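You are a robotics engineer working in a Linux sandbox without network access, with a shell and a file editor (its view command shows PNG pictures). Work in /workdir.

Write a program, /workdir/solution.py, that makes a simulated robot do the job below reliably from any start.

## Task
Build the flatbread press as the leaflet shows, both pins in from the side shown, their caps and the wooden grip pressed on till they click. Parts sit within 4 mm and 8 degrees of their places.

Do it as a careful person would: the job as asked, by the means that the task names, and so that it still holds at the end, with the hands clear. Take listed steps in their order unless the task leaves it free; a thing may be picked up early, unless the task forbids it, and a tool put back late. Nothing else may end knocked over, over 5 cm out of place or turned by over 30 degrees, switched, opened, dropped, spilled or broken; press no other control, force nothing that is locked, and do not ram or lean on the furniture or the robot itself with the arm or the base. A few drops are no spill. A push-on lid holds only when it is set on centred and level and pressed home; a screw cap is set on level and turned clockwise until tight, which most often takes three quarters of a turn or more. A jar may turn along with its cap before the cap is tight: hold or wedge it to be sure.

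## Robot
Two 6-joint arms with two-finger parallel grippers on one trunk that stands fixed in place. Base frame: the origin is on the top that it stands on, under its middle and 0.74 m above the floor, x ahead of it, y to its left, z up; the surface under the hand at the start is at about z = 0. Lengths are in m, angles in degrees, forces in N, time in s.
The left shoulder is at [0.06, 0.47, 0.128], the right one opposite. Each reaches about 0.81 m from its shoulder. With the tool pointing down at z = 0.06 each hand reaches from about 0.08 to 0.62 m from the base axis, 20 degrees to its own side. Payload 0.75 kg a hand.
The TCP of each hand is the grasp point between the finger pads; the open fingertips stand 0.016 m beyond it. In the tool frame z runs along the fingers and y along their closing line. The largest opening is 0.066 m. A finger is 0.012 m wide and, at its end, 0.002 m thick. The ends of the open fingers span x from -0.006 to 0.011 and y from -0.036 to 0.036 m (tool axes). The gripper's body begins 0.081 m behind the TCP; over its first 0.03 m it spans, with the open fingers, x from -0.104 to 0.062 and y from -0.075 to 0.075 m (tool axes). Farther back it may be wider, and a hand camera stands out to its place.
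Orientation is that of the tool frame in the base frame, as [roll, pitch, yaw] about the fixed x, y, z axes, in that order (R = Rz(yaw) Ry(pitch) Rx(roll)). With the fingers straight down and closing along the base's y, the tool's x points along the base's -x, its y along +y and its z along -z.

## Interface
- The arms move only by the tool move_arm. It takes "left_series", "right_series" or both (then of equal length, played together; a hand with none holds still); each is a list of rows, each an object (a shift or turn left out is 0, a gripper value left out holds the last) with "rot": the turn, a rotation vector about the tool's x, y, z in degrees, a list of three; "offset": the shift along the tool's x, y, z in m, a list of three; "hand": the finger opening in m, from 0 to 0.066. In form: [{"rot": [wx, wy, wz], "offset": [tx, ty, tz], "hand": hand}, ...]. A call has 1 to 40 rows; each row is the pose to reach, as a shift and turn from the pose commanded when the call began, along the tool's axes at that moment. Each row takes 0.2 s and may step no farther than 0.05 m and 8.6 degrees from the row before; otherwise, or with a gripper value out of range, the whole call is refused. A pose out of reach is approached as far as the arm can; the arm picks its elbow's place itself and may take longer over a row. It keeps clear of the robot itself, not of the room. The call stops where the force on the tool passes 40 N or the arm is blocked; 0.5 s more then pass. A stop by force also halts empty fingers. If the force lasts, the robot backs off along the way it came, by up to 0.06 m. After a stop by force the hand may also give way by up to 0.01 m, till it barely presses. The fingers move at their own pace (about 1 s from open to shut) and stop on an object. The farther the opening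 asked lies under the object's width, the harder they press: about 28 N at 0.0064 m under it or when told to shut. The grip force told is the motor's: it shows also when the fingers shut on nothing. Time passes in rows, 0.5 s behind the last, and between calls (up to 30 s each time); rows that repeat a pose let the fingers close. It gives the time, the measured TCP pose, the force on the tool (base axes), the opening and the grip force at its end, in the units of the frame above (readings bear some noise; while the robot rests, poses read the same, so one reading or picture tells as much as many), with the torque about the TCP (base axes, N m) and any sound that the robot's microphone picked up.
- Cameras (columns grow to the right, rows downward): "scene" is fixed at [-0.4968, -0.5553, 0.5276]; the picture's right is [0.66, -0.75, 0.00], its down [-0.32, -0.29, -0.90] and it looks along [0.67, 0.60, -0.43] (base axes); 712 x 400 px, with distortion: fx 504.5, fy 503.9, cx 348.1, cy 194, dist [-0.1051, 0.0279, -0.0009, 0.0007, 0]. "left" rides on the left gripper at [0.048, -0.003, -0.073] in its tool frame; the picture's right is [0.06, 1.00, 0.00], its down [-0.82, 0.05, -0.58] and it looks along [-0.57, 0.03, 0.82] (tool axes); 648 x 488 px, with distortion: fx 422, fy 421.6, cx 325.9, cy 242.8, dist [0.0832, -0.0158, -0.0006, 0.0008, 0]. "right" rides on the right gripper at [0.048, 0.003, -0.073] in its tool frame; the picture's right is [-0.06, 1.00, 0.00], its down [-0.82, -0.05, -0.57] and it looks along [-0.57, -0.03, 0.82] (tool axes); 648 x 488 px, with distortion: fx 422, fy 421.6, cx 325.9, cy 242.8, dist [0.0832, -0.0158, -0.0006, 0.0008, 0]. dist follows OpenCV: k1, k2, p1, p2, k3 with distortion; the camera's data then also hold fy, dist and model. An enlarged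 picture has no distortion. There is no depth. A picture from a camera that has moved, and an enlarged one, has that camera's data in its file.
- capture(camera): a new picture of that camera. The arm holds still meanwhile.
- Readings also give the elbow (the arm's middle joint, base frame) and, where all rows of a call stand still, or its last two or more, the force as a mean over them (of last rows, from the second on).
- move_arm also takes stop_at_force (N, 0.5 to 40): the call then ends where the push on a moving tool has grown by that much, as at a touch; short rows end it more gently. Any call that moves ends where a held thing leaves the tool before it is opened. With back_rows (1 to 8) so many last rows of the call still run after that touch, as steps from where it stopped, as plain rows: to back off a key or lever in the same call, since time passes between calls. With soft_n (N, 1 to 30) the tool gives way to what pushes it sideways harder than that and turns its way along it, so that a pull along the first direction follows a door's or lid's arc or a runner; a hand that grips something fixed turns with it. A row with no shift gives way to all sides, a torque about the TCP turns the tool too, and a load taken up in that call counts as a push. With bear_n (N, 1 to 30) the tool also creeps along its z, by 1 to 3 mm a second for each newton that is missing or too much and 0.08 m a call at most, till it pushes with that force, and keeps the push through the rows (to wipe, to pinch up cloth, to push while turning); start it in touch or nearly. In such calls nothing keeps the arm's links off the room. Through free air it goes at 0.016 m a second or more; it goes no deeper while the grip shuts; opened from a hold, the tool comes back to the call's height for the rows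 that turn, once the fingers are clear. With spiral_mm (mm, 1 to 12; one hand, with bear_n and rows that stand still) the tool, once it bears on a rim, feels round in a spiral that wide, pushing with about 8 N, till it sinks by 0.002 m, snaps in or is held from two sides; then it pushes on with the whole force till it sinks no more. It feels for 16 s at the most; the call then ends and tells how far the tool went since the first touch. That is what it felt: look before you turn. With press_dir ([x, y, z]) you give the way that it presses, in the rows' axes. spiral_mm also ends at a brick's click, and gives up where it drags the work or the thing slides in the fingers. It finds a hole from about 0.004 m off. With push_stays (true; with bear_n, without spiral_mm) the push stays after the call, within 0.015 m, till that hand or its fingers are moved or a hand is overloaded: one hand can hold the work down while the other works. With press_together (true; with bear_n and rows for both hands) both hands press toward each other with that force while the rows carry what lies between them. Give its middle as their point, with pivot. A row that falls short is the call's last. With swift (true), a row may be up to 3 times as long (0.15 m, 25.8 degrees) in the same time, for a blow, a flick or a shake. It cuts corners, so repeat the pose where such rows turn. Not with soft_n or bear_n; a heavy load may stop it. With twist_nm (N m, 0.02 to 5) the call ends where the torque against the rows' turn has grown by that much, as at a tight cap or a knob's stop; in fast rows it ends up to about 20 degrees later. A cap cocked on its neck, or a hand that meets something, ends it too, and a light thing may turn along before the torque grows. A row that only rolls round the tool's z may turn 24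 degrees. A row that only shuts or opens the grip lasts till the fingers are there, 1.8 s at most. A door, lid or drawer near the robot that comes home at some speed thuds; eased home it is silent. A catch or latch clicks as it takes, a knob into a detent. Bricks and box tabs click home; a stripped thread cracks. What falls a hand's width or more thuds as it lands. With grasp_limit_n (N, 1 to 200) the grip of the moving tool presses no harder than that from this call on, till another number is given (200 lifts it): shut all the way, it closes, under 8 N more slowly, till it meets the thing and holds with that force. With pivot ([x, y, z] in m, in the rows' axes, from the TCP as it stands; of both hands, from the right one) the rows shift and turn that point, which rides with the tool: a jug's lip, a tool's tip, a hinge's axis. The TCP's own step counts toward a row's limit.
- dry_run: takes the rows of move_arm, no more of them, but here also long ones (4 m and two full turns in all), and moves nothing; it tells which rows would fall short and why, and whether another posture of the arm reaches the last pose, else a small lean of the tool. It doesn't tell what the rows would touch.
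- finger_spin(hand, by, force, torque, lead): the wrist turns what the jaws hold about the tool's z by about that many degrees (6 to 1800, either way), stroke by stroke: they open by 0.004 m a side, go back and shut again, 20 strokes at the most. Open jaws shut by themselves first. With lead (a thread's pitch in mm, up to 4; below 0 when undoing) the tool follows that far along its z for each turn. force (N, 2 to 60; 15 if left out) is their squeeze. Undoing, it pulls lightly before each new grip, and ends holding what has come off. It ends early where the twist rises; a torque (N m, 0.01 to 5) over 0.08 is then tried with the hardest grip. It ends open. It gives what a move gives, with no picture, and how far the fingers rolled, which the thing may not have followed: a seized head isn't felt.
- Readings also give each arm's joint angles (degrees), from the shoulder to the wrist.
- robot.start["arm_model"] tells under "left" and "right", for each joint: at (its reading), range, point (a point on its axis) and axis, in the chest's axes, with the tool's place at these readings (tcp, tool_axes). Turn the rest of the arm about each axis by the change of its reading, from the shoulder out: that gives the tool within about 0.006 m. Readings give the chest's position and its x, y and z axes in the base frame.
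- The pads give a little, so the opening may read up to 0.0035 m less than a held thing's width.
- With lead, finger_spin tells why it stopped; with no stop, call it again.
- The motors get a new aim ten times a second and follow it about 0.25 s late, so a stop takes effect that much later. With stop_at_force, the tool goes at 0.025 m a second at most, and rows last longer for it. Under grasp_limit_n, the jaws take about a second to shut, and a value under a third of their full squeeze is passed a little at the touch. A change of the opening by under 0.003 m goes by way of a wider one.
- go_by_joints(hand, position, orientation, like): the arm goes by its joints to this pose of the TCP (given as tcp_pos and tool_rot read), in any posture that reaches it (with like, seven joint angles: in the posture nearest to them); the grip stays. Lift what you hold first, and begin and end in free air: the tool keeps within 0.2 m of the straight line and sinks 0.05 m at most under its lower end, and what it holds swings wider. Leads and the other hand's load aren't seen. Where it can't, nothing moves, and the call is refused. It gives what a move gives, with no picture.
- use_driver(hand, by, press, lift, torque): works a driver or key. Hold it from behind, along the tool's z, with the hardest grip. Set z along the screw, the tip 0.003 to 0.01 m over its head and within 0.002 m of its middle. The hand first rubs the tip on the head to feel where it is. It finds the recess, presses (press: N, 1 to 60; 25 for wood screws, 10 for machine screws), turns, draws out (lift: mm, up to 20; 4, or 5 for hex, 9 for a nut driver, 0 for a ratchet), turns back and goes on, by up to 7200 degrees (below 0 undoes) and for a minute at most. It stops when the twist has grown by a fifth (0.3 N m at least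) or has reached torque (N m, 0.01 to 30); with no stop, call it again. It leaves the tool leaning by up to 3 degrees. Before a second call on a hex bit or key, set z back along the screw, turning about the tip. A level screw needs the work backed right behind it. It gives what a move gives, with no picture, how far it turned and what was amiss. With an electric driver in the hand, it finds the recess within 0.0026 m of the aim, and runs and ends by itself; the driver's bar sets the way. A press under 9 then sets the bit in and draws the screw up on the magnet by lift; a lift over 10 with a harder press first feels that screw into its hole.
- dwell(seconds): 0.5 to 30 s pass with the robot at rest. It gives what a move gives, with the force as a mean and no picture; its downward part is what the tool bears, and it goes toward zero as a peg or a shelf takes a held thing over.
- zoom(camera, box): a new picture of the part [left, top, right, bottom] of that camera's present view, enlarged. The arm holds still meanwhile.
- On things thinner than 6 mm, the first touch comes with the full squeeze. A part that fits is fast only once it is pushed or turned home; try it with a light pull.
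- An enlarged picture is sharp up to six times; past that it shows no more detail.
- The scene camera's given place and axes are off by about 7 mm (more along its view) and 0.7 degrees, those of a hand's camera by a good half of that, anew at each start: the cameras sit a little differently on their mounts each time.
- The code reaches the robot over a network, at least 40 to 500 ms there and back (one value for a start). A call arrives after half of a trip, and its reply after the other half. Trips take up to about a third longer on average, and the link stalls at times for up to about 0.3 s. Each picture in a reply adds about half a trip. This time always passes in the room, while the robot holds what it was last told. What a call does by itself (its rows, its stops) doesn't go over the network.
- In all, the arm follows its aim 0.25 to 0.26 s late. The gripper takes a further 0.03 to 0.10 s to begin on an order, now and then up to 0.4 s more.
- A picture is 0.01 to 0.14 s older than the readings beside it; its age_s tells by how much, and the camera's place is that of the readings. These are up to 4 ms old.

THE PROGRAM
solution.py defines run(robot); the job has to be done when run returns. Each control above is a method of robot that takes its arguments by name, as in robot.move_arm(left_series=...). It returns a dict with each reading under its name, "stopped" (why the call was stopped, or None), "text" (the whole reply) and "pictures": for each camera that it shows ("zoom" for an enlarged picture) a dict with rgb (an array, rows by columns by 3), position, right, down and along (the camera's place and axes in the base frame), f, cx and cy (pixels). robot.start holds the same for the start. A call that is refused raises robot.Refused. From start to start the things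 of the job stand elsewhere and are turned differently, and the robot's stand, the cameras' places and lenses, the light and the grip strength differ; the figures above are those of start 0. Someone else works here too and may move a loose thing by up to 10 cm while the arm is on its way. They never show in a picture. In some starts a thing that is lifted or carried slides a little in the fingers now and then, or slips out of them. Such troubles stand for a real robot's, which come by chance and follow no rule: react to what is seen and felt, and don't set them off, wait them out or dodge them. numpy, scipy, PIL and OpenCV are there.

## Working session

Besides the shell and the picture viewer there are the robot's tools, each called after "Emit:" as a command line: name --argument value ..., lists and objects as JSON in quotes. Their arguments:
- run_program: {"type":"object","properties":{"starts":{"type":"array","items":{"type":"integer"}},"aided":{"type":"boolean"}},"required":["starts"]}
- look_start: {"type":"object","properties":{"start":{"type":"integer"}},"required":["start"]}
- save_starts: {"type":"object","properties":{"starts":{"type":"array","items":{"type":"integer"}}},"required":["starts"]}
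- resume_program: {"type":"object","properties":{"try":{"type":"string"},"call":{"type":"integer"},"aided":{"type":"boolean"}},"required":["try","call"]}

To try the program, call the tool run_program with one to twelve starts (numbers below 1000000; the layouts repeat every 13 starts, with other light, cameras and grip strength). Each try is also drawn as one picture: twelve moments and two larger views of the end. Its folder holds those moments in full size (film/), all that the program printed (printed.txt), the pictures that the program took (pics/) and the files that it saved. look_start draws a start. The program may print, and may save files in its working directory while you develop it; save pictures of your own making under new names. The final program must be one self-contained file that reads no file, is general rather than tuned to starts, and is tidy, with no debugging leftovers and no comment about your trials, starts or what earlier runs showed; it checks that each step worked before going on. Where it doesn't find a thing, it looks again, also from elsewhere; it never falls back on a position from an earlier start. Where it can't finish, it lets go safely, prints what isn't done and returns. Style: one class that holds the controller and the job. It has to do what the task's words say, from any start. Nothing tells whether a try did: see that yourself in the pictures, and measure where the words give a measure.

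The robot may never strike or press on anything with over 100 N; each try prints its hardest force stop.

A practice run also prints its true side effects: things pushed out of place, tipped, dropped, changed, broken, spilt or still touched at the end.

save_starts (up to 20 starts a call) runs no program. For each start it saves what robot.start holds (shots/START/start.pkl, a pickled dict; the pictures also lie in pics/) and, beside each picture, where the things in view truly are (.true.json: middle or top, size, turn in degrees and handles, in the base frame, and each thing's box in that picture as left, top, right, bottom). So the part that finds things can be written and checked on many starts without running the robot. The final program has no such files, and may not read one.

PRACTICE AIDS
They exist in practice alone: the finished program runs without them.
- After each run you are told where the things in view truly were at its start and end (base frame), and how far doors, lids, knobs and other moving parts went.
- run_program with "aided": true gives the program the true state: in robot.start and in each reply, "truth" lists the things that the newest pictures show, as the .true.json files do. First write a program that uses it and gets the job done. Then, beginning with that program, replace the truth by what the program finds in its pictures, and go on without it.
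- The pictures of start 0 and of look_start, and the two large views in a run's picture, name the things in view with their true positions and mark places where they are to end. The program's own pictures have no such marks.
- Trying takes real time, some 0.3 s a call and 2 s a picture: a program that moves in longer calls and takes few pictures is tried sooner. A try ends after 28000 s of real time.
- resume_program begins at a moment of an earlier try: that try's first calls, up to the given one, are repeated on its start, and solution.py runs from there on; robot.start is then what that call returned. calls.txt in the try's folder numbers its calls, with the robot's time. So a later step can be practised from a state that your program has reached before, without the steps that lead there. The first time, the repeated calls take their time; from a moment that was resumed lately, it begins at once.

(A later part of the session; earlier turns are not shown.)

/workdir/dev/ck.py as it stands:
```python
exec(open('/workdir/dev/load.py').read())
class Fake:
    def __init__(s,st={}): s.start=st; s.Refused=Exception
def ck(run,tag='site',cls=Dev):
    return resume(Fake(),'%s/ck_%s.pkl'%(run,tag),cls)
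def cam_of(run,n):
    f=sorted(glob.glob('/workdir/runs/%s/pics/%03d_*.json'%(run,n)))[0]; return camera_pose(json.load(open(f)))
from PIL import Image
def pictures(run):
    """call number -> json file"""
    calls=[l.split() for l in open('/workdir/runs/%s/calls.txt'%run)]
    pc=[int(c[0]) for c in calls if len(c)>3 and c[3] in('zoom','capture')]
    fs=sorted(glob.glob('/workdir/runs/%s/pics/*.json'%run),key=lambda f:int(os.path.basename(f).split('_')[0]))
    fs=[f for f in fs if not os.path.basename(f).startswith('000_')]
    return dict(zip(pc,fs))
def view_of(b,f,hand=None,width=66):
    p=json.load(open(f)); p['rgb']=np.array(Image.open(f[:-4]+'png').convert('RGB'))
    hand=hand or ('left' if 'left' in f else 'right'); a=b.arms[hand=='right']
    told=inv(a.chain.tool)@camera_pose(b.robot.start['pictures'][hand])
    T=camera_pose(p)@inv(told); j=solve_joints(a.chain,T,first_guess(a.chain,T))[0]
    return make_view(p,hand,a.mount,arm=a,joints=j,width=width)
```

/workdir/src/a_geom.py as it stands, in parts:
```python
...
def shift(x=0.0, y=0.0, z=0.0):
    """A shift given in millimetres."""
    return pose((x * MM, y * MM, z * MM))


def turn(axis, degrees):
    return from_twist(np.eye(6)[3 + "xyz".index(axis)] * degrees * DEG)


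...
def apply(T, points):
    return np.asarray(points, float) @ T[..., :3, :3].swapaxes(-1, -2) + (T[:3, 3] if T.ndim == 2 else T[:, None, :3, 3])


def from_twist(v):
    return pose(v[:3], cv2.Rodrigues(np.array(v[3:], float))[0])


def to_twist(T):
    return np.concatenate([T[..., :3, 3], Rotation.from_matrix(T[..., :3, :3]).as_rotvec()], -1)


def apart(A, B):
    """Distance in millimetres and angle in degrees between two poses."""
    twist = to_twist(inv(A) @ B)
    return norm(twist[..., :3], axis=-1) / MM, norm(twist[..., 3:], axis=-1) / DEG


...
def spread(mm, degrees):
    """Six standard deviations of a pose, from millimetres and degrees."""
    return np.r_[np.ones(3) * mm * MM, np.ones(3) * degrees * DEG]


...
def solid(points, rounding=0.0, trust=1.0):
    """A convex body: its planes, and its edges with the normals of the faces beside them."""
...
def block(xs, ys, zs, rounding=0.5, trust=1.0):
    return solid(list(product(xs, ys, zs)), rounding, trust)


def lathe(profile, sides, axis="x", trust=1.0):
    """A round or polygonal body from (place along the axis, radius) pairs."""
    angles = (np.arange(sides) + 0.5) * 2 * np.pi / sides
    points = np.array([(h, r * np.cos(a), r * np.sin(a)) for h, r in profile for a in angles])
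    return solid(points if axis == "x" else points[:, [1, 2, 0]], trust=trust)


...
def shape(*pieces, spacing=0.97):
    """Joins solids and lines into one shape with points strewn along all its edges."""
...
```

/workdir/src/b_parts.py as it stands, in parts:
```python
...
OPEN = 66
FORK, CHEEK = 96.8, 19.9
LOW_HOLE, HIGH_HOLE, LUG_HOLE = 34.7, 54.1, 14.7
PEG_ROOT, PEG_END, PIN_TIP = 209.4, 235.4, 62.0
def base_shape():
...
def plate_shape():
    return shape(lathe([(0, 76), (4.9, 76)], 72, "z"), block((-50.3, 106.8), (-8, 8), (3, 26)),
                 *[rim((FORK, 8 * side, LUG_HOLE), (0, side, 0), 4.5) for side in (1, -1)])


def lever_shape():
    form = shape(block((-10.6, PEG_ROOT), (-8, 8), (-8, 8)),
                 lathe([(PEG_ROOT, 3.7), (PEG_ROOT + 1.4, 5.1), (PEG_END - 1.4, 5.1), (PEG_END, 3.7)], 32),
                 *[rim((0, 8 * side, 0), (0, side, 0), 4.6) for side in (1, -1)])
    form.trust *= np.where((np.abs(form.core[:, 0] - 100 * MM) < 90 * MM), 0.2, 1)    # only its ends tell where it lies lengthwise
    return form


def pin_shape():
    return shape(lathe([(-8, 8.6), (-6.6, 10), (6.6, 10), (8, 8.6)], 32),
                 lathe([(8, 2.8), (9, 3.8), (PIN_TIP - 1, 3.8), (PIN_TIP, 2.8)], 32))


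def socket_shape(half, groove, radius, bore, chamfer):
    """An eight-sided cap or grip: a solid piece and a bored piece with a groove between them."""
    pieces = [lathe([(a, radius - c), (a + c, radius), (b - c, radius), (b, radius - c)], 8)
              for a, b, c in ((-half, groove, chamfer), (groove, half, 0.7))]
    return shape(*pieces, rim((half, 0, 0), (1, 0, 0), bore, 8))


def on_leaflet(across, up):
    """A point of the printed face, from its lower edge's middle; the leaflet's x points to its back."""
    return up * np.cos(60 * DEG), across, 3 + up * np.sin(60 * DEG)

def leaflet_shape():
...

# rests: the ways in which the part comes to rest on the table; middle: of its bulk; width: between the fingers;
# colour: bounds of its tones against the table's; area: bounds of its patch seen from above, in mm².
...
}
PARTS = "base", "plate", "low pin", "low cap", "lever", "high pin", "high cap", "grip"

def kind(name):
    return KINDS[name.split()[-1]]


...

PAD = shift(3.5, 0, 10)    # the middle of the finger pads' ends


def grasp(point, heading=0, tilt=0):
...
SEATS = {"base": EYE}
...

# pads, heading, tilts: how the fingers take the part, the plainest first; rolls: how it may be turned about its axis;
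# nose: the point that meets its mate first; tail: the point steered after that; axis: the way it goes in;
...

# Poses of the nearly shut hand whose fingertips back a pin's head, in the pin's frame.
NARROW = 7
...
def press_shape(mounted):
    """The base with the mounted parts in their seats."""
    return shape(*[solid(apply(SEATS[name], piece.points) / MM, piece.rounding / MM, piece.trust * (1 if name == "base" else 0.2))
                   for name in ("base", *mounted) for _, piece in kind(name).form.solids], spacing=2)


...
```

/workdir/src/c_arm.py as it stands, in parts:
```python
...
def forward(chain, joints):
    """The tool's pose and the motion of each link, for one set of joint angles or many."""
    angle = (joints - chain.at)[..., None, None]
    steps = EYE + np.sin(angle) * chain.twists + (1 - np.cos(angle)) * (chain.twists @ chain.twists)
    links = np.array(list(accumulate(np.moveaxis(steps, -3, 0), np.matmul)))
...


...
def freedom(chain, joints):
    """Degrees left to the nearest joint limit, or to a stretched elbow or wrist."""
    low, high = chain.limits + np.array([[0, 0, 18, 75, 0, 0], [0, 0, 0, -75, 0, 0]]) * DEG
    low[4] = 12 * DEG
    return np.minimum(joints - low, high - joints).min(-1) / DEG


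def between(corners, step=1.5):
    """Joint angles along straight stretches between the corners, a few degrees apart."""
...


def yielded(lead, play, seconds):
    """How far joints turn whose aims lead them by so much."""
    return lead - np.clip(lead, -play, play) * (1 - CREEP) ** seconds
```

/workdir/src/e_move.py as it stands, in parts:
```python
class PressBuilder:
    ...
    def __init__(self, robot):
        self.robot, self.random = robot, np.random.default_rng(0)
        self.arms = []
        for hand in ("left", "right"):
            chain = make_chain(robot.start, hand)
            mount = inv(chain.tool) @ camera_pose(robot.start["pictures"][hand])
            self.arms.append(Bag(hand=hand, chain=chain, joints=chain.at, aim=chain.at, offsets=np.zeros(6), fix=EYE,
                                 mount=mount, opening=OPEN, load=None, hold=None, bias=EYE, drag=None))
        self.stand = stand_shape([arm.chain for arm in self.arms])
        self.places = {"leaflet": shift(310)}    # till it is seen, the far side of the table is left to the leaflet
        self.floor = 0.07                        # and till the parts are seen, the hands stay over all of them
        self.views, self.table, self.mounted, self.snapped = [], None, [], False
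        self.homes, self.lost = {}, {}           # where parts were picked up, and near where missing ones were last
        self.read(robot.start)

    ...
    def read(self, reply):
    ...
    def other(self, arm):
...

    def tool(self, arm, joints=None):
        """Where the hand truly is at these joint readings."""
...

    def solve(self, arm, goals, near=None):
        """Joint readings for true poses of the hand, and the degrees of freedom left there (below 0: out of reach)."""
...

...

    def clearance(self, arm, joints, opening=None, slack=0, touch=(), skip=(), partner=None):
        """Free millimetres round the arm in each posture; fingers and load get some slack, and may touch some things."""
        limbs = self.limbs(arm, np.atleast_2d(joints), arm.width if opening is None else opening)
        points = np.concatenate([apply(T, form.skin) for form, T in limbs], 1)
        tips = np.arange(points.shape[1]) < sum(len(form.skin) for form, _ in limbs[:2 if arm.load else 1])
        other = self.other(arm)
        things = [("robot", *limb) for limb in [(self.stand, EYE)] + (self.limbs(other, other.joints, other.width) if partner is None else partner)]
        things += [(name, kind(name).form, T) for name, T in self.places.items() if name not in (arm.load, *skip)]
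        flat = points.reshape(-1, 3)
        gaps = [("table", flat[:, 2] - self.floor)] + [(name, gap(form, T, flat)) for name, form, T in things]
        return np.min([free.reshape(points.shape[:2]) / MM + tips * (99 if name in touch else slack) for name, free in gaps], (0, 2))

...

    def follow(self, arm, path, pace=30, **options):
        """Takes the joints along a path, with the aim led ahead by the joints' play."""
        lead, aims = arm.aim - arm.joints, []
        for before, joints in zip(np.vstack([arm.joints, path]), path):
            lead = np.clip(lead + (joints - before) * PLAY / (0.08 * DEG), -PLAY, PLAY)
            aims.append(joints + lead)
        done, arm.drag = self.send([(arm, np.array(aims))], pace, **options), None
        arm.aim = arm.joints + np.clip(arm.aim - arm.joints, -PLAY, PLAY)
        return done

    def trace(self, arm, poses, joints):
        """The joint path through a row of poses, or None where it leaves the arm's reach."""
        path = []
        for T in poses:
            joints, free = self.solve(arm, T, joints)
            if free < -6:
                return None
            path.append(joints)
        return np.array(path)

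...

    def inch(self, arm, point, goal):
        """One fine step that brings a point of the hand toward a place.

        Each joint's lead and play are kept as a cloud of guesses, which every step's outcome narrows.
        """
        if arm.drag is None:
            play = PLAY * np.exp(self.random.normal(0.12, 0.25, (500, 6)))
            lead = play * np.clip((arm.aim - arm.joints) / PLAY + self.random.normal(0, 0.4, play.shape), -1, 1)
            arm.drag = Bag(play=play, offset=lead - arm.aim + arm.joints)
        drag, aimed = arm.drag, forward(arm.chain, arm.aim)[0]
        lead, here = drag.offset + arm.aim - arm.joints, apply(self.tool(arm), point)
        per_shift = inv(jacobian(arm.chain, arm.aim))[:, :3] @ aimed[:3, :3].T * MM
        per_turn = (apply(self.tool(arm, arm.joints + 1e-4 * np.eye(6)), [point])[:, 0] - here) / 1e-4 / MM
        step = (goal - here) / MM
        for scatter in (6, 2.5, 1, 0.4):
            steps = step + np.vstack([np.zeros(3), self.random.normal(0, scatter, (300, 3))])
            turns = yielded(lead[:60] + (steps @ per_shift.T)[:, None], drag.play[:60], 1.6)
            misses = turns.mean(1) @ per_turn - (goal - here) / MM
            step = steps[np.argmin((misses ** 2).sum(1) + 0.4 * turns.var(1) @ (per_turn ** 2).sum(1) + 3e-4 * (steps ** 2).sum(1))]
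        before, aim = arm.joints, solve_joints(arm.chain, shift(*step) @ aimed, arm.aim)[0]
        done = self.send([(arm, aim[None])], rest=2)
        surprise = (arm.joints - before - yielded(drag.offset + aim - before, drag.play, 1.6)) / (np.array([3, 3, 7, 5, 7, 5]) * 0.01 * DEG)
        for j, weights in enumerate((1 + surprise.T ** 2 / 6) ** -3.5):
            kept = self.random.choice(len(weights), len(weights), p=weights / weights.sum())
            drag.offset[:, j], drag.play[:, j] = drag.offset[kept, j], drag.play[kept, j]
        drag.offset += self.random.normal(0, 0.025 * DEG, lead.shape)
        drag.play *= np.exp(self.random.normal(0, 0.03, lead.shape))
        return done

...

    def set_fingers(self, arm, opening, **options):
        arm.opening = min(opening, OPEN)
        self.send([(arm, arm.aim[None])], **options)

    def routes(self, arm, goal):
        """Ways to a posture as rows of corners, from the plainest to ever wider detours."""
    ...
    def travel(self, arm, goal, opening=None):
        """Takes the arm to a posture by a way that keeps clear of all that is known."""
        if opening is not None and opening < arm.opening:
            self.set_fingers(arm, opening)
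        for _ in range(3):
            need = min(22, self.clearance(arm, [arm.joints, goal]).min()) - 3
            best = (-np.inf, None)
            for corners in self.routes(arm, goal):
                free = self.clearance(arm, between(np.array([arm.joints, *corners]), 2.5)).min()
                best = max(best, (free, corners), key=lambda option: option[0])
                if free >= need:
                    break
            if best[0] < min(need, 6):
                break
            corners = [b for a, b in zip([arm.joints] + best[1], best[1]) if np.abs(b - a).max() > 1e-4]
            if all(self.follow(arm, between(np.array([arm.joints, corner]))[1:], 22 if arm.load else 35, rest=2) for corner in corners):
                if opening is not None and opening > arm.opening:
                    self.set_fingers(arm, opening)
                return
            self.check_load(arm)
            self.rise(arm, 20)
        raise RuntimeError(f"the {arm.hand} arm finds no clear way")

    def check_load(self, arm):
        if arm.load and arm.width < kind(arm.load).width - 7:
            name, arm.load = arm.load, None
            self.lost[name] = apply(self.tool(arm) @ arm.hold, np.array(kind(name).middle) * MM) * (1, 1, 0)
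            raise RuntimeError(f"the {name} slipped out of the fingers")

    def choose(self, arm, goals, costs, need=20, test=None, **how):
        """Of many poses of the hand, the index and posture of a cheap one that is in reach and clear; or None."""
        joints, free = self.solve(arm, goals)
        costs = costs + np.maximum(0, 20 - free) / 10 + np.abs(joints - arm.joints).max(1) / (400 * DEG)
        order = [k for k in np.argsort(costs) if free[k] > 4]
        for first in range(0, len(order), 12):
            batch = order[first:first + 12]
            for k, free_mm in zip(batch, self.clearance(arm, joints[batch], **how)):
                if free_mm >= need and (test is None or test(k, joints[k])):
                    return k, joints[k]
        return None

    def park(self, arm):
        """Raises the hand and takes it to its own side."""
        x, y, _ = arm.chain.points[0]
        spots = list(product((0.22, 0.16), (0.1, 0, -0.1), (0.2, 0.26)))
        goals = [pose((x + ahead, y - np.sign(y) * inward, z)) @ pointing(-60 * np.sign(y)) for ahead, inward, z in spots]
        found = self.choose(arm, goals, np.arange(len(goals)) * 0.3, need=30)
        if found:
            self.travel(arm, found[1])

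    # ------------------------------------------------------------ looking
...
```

View /tmp/m.png

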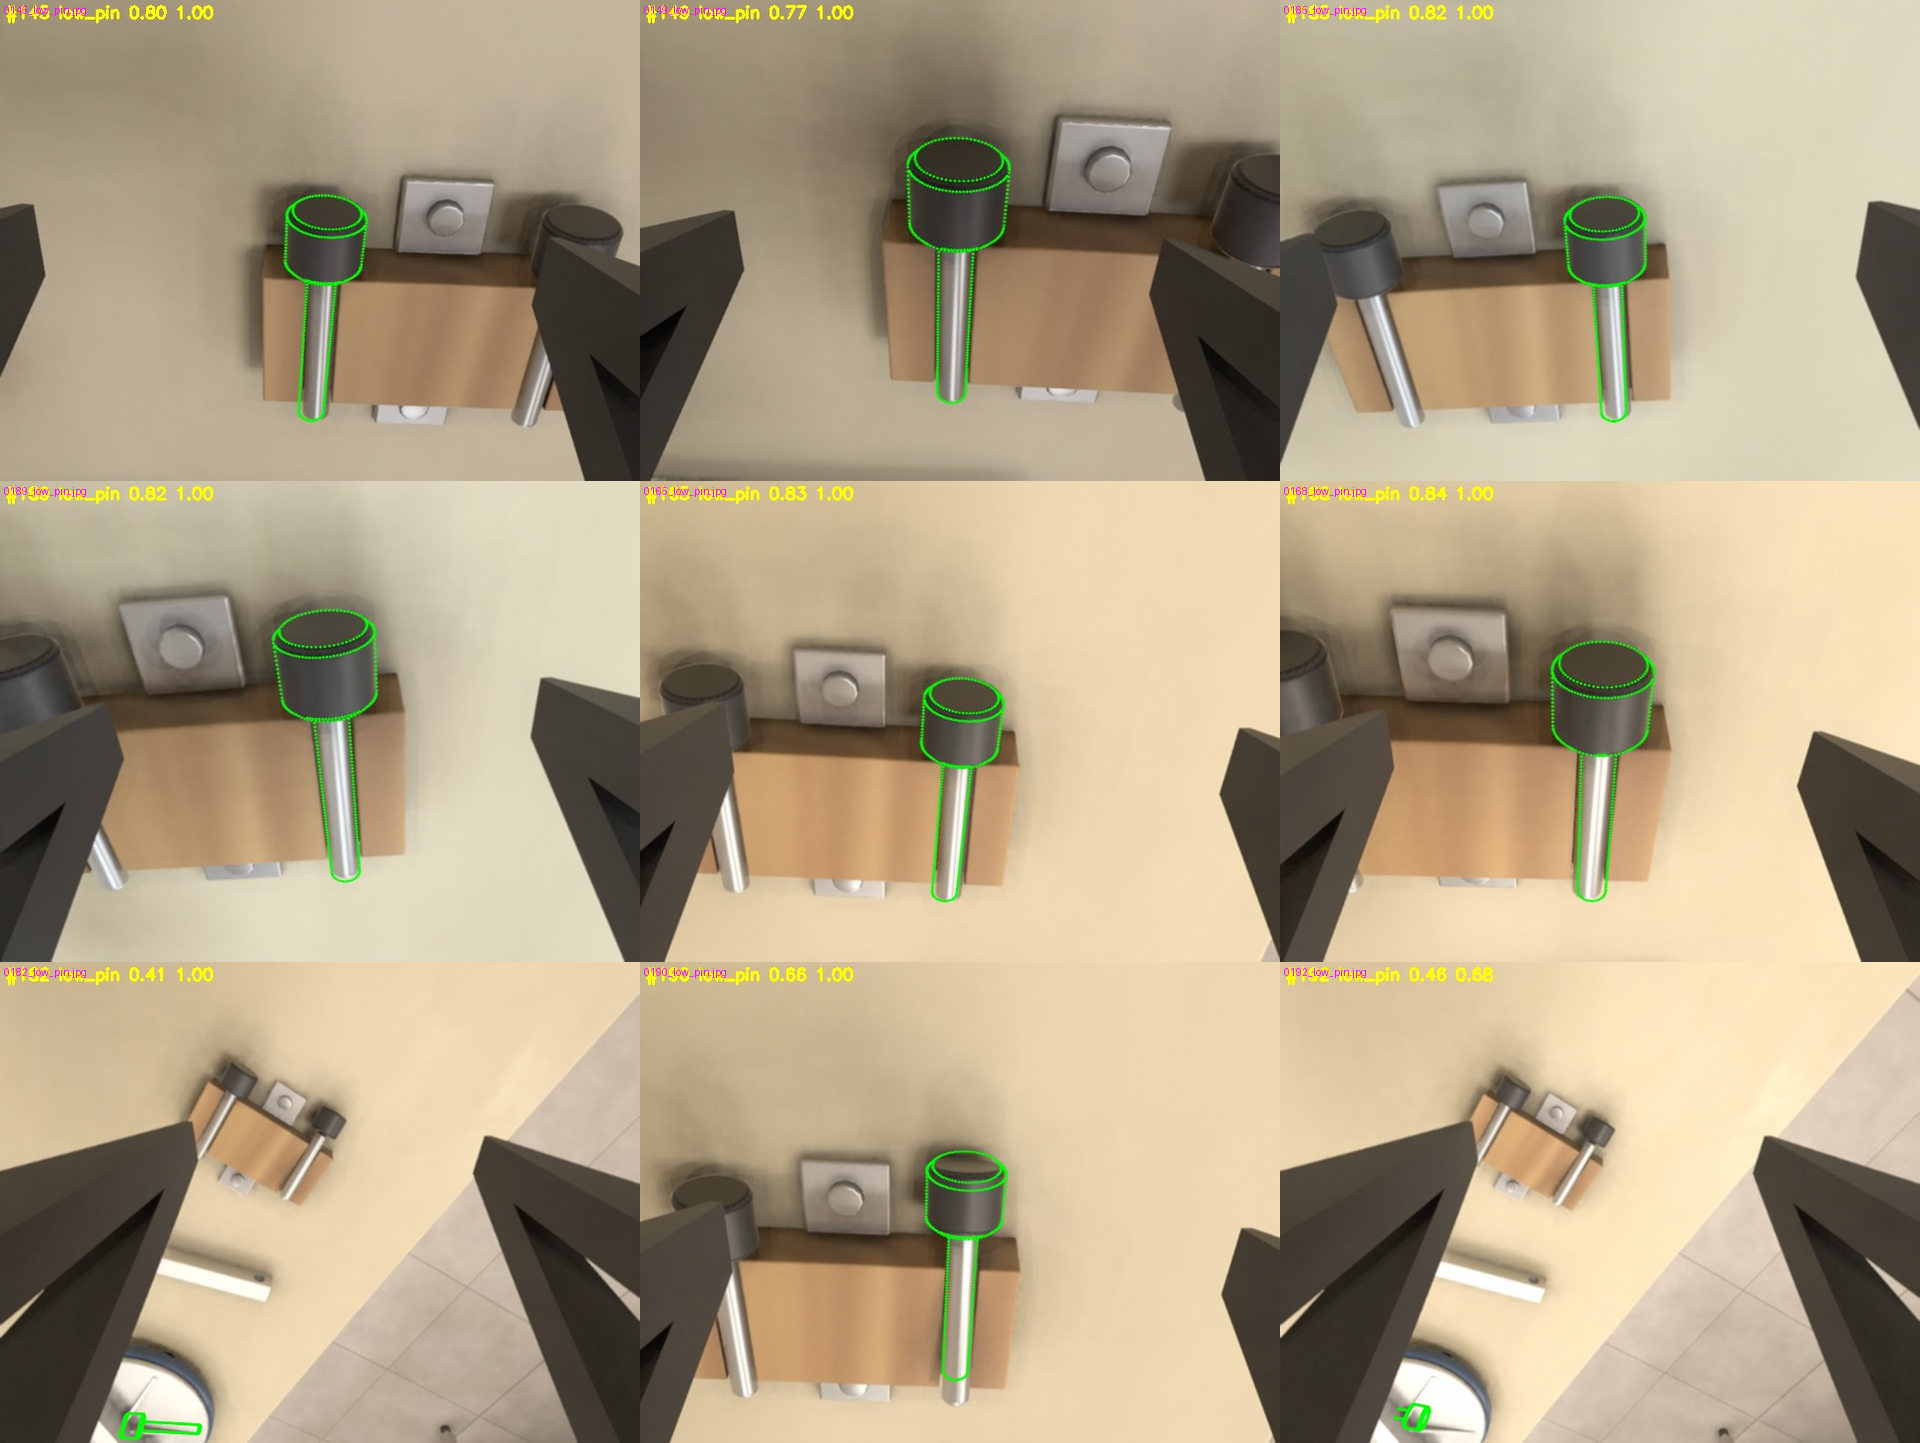

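```bash
cd /workdir; python3 - <<'EOF'
import re
def sub(path, old, new, count=1):
    s=open(path).read()
    assert s.count(old)>=1, (path, old[:60])
    assert count!=1 or s.count(old)==1, ('many', path, old[:60])
    open(path,'w').write(s.replace(old,new))
P='src/b_parts.py'
sub(P,'''def pin_shape():
    return shape(lathe([(-8, 8.6), (-6.6, 10), (6.6, 10), (8, 8.6)], 32),
                 lathe([(8, 2.8), (9, 3.8), (PIN_TIP - 1, 3.8), (PIN_TIP, 2.8)], 32))
''','''def pin_shape():
    return shape(lathe([(-8, 8.6), (-6.6, 10), (6.6, 10), (8, 8.6)], 32),
                 lathe([(8, 2.8), (9, 3.8), (PIN_TIP - 1, 3.8), (PIN_TIP, 2.8)], 32))


def rest_shape():
    """The wooden block that holds the pins, and the strap that it is screwed down by; its origin lies between their heads."""
    return shape(block((8, 54), (-46, 46), (-16, 3)), block((-12, 74), (-11, 11), (-16, -13.5), trust=0.5))


def joined(*members):
    """One shape made of several, each given with its pose and with how much its edges count."""
    return shape(*[solid(apply(T, piece.points) / MM, piece.rounding / MM, piece.trust * trust)
                   for form, T, trust in members for _, piece in form.solids], spacing=2)
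''')
s=open(P).read()
a=s.index('# rests: the ways in which'); b=s.index('PARTS = "base"')
s=s[:a]+'''# rests: the ways in which the thing can come to lie, on the bare table first; middle: of its bulk; width: between the fingers;
# match: the least share of its outline to be seen; colour: bounds of its tones against the table's; area: of its patch, in mm².
GREY, WOOD = ((-42, -18, 8), (60, 6, 33)), ((-80, 13, -70), (20, 48, -10))
KINDS = {
    "base": Bag(form=base_shape(), rests=[EYE], middle=(0, 0, 20), size=220, match=0.6, width=39.8,
                colour=((-150, -150, 34), (20, -8, 300)), area=(7000, 45000)),
    "plate": Bag(form=plate_shape(), rests=[EYE, shift(z=20)], middle=(3, 0, 8), size=180, match=0.66, width=16,
                 colour=GREY, area=(8000, 28000)),
    "lever": Bag(form=lever_shape(), rests=[shift(z=8), shift(z=HIGH_HOLE)], middle=(110, 0, 0), size=246, match=0.6, width=16,
                 colour=GREY, area=(1500, 8000)),
    "pin": Bag(form=pin_shape(), middle=(0, 0, 0), size=70, match=0.62, width=20,
               rests=[shift(z=z) @ turn("y", pitch) for z, pitch in ((10.7, 6.5), (16, 0), (11.5, -14), (23, 0), (29, 24))],
               colour=((-300, -18, 6), (-35, 10, 33)), area=(120, 900)),
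    "cap": Bag(form=socket_shape(9, -2.2, 10.55, 4.45, 0.6), rests=[shift(z=9.75), shift(z=9) @ turn("y", -90)], middle=(0, 0, 0),
               size=25, match=0.7, width=19.5, colour=((-150, 52, -40), (20, 300, 40)), area=(150, 1400)),
    "grip": Bag(form=socket_shape(34, 6.6, 13, 5.75, 1.4), rests=[shift(z=12)], middle=(0, 0, 0), size=68, match=0.7, width=24,
                colour=WOOD, area=(900, 3600)),
    "rest": Bag(form=rest_shape(), rests=[shift(z=16)], middle=(31, 0, 3), size=92, match=0.6, colour=WOOD, area=(1000, 7000)),
    "leaflet": Bag(form=leaflet_shape()),
}
GROOVES = shift(y=32), shift(y=-32)
FULL_REST = joined((KINDS["rest"].form, EYE, 1), *[(KINDS["pin"].form, groove, 1) for groove in GROOVES])
'''+s[b:]
open(P,'w').write(s)
sub(P,'''PAD = shift(3.5, 0, 10)    # the middle of the finger pads' ends
''','''PAD = shift(3.5, 0, 10)    # the middle of the finger pads' ends
BACK = shift(z=-40)        # from a grasp to where the hand waits before it
''')
s=open(P).read()
a=s.index('# pads, heading, tilts'); b=s.index('# Poses of the nearly shut')
s=s[:a]+'''# pads, heading, tilts: how the fingers take the part, the plainest first; spins, rolls: how the hand may be turned about
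# the part's axis to take it, and to mount it; nose: the point that meets its mate first; tail: the point steered after that;
# axis: the way it goes in; mouth, stop, enough: how far from its seat the two meet, the guiding ends, and it may stick;
# sight: how well it must be lined up; play: how it may lie once it is mounted.
ROLLS = 0, 15, -15, 30, -30
HANDLING = {
    "plate": Bag(pads=(9, 0, 19), heading=0, tilts=(0, -10, 10, 20, -20), spins=(0,), rolls=(0,),
                 nose=(FORK, 0, LUG_HOLE), tail=(FORK, 0, LUG_HOLE), axis=(0, 0, -1), mouth=23.5, stop=2.5, enough=3.5,
                 sight=(1.5, 0.5, 9), play=spread((2, 2, 0.2), (0.2, 0.2, 2))),
    "lever": Bag(pads=(104, 0, 2), heading=180, tilts=(0, -10, 10, 20, -20), spins=(0,), rolls=(0,),
                 nose=(0, 0, 0), tail=(0, 0, 0), axis=(0, 0, -1), mouth=20, stop=2.5, enough=3.5,
                 sight=(1.5, 0.5, 9), play=spread((2, 1, 0.3), (0.3, 0.2, 3))),
    "pin": Bag(pads=(-3, 0, -0.7), heading=0, tilts=(10, 5, 0), spins=(0, 14, -14, 24, -24), rolls=ROLLS,
               nose=(PIN_TIP, 0, 0), tail=(0, 0, 0), axis=(1, 0, 0), mouth=54, stop=2.5, enough=7,
               sight=(9, 0.7, 0.7), play=spread((5, 0.4, 0.5), (0.1, 0.5, 0.5))),
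    "cap": Bag(pads=(-1, 0, 1), heading=0, tilts=(25, 20, 30, 35, 15, 40, 10), spins=(0, 45, -45, 90, -90, 135, -135, 180), rolls=ROLLS,
               nose=(9, 0, 0), tail=(5, 0, 0), axis=(1, 0, 0), mouth=9.5, stop=6, enough=8.1,
               sight=(9, 0.6, 0.6), play=spread((3, 0.5, 0.5), (30, 1, 1))),
    "grip": Bag(pads=(-8, 0, 0), heading=0, tilts=(15, 0, -15, 30, -30), spins=(0,), rolls=(0,),
                nose=(34, 0, 0), tail=(0, 0, 0), axis=(1, 0, 0), mouth=26, stop=3.5, enough=7,
                sight=(9, 0.6, 0.6), play=spread((5, 0.5, 0.5), (20, 0.5, 0.5))),
}

'''+s[b:]
open(P,'w').write(s)
sub(P,'''    return shape(*[solid(apply(SEATS[name], piece.points) / MM, piece.rounding / MM, piece.trust * (1 if name == "base" else 0.2))
                   for name in ("base", *mounted) for _, piece in kind(name).form.solids], spacing=2)
''','''    return joined((kind("base").form, EYE, 1), *[(kind(name).form, SEATS[name], 0.2) for name in mounted])
''')
A='src/c_arm.py'
sub(A,'''    """Degrees left to the nearest joint limit, or to a stretched elbow or wrist."""
    low, high = chain.limits + np.array([[0, 0, 18, 75, 0, 0], [0, 0, 0, -75, 0, 0]]) * DEG
    low[4] = 12 * DEG
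    return np.minimum(joints - low, high - joints).min(-1) / DEG
''','''    """Degrees left to the nearest joint limit, or to a stretched wrist or elbow; the elbow's last degrees give little reach."""
    low, high = chain.limits + np.array([[0, 0, 0, 75, 0, 0], [0, 0, 0, -75, 0, 0]]) * DEG
    low[[2, 4]] = 14 * DEG, 12 * DEG
    return np.minimum((joints - low) * (1, 1, 0.3, 1, 1, 1), high - joints).min(-1) / DEG
''')
sub(A,'''def yielded(lead''','''def rows_for(arm, path):
    """The rows of a move that take an arm's aim through a row of postures."""
    twists = to_twist(inv(forward(arm.chain, arm.aim)[0]) @ forward(arm.chain, path)[0])
    for before, twist in zip(twists, twists[1:]):
        if norm(twist[3:] - before[3:]) > np.pi:    # past half a turn, keep turning the same way round
            twist[3:] *= 1 - 2 * np.pi / norm(twist[3:])
    return {arm.hand + "_series": [{"offset": v[:3].tolist(), "rot": (v[3:] / DEG).tolist(), "hand": float(arm.opening * MM)}
                                   for v in twists]}


def yielded(lead''')
M='src/e_move.py'
sub(M,'''        self.views, self.table, self.mounted, self.snapped = [], None, [], False
        self.homes, self.lost = {}, {}           # where parts were picked up, and near where missing ones were last
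''','''        self.views, self.table, self.mounted, self.mishaps = [], None, [], 0
        self.homes, self.strayed = {}, {}        # where parts were picked up, and where those that left their places were last
        self.snapped = self.askew = False        # whether the part in hand has clicked on, and whether the last one must be laid anew
''')
s=open(M).read()
a=s.index('    def clearance('); b=s.index('    def follow(')
s=s[:a]+'''    def clearance(self, arm, joints, opening=None, slack=0, skip=(), partner=None):
        """Free millimetres round the arm in each posture; with slack, fingers and load may come nearer, most of all to what parts lie on."""
        limbs = self.limbs(arm, np.atleast_2d(joints), arm.width if opening is None else opening)
        points = np.concatenate([apply(T, form.skin) for form, T in limbs], 1)
        tips = np.arange(points.shape[1]) < sum(len(form.skin) for form, _ in limbs[:2 if arm.load else 1])
        if partner is None:
            partner = self.limbs(self.other(arm), self.other(arm).joints, self.other(arm).width)
        things = [("robot", *limb) for limb in [(self.stand, EYE)] + partner]
        things += [(name, kind(name).form, T) for name, T in self.places.items() if name not in (arm.load, *skip)]
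        flat, rooms = points.reshape(-1, 3), []
        for name, free in [("table", flat[:, 2] - self.floor)] + [(name, gap(form, T, flat)) for name, form, T in things]:
            free = free.reshape(points.shape[:2]) / MM
            rooms.append(np.where(tips, 8 * free + 12 if slack and name in ("table", "rest") else free + slack, free).min(1))
        return np.min(rooms, 0)

    def allowed(self, arm, corners):
        """Whether the robot will take the arm along a way; it is asked only where the arm folds up close to its own foot."""
        path = between(np.array([arm.aim, *corners]))
        if path[:, 2].max() < 130 * DEG:
            return True
        path = path[np.unique(np.linspace(1, len(path) - 1, 40).astype(int))]
        return "fall short" not in self.robot.dry_run(**rows_for(arm, path))["text"]

    def send(self, aims, pace=30, rest=0):
        """Leads the motors' aims along paths of joint angles, given as (arm, path); pace is in mm for each row."""
        tracks = []
        for arm, path in aims:
            path = np.vstack([arm.aim, path])
            poses = forward(arm.chain, path)[0]
            distance, angle = apart(poses[:-1], poses[1:])
            tracks.append((arm, path, np.r_[0, np.cumsum(np.maximum(distance / pace, angle / min(7, pace)) + 1e-9)]))
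        count = int(max(marks[-1] for _, _, marks in tracks)) + 1
        shares = np.minimum(np.arange(1, count + rest + 1) / count, 1)
        for chunk in np.array_split(shares, len(shares) // 25 + 1):
            series = {}
            for arm, path, marks in tracks:
                steps = np.array([np.interp(chunk * marks[-1], marks, column) for column in path.T]).T
                series.update(rows_for(arm, steps))
                arm.aim = steps[-1]
            reply = self.read(self.robot.move_arm(**series))
            if reply["stopped"] or "out of reach" in reply["text"]:
                for arm, _ in aims:
                    arm.aim, arm.drag = arm.joints, None
                return False
        return True

'''+s[b:]
open(M,'w').write(s)
sub(M,'def follow(self, arm, path, pace=30, **options):','def follow(self, arm, path, pace=30, rest=0):')
sub(M,'self.send([(arm, np.array(aims))], pace, **options), None','self.send([(arm, np.array(aims))], pace, rest), None')
s=open(M).read()
a=s.index('    def trace('); b=s.index('    def inch(')
s=s[:a]+'''    def trace(self, arm, poses):
        """The joint path through a row of poses, as far as they are in reach."""
        path = [arm.joints]
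        for T in poses:
            joints, free = self.solve(arm, T, path[-1])
            if free < -6:
                break
            path.append(joints)
        return np.array(path[1:])

    def glide(self, arm, goal, pace=15, rest=0):
        """Moves the hand straight toward a pose; tells whether it went all the way."""
        start = self.tool(arm)
        twist = to_twist(inv(start) @ goal)
        count = int(max(apart(start, goal)) / 8) + 1
        path = self.trace(arm, [start @ from_twist(twist * k / count) for k in range(1, count + 1)])
        return len(path) > 0 and self.follow(arm, path, pace, rest) and len(path) == count

'''+s[b:]
open(M,'w').write(s)
sub(M,'''    def set_fingers(self, arm, opening, **options):
        arm.opening = min(opening, OPEN)
        self.send([(arm, arm.aim[None])], **options)
''','''    def set_fingers(self, arm, opening, rest=0):
        arm.opening = min(opening, OPEN)
        self.send([(arm, arm.aim[None])], rest=rest)
''')
sub(M,'''            best = (-np.inf, None)
            for corners in self.routes(arm, goal):
                free = self.clearance(arm, between(np.array([arm.joints, *corners]), 2.5)).min()
                best = max(best, (free, corners), key=lambda option: option[0])
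                if free >= need:
                    break
            if best[0] < min(need, 6):
                break
            corners = [b for a, b in zip([arm.joints] + best[1], best[1]) if np.abs(b - a).max() > 1e-4]
''','''            best, room = None, min(need, 6)
            for corners in self.routes(arm, goal):
                free = self.clearance(arm, between(np.array([arm.joints, *corners]), 2.5)).min()
                if free >= room and self.allowed(arm, corners):
                    best, room = corners, free
                    if free >= need:
                        break
            if best is None:
                break
            corners = [b for a, b in zip([arm.joints] + best, best) if np.abs(b - a).max() > 1e-4]
''')
sub(M,'self.lost[name] = apply(','self.strayed[name] = apply(')
sub(M,'if free_mm >= need and (test is None or test(k, joints[k])):','if free_mm >= need and (test is None or test(joints[k])) and self.allowed(arm, [joints[k]]):')
sub(M,'''        """Of many poses of the hand, the index and posture of a cheap one that is in reach and clear; or None."""''','''        """Of many poses of the hand, the posture for a cheap one that is in reach and clear; or None."""''')
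sub(M,'return k, joints[k]','return joints[k]')
sub(M,'''        found = self.choose(arm, goals, np.arange(len(goals)) * 0.3, need=30)
        if found:
            self.travel(arm, found[1])
''','''        posture = self.choose(arm, goals, np.arange(len(goals)) * 0.3, need=30)
        if posture is not None:
            self.travel(arm, posture)
''')
EOF
python3 -c "
exec(open('/workdir/dev/ck.py').read())
b=ck('032_start27'); print(b.arms[0].chain.limits/DEG, b.arms[0].chain.points)"
```

```text
[[-175. -104.    2. -175. -105. -175.]
 [ 175.   70.  178.  175.  126.  175.]] [[0.06  0.47  0.08 ]
 [0.06  0.47  0.128]
 [0.065 0.466 0.434]
 [0.219 0.353 0.493]
 [0.296 0.297 0.522]
 [0.295 0.298 0.418]]
```

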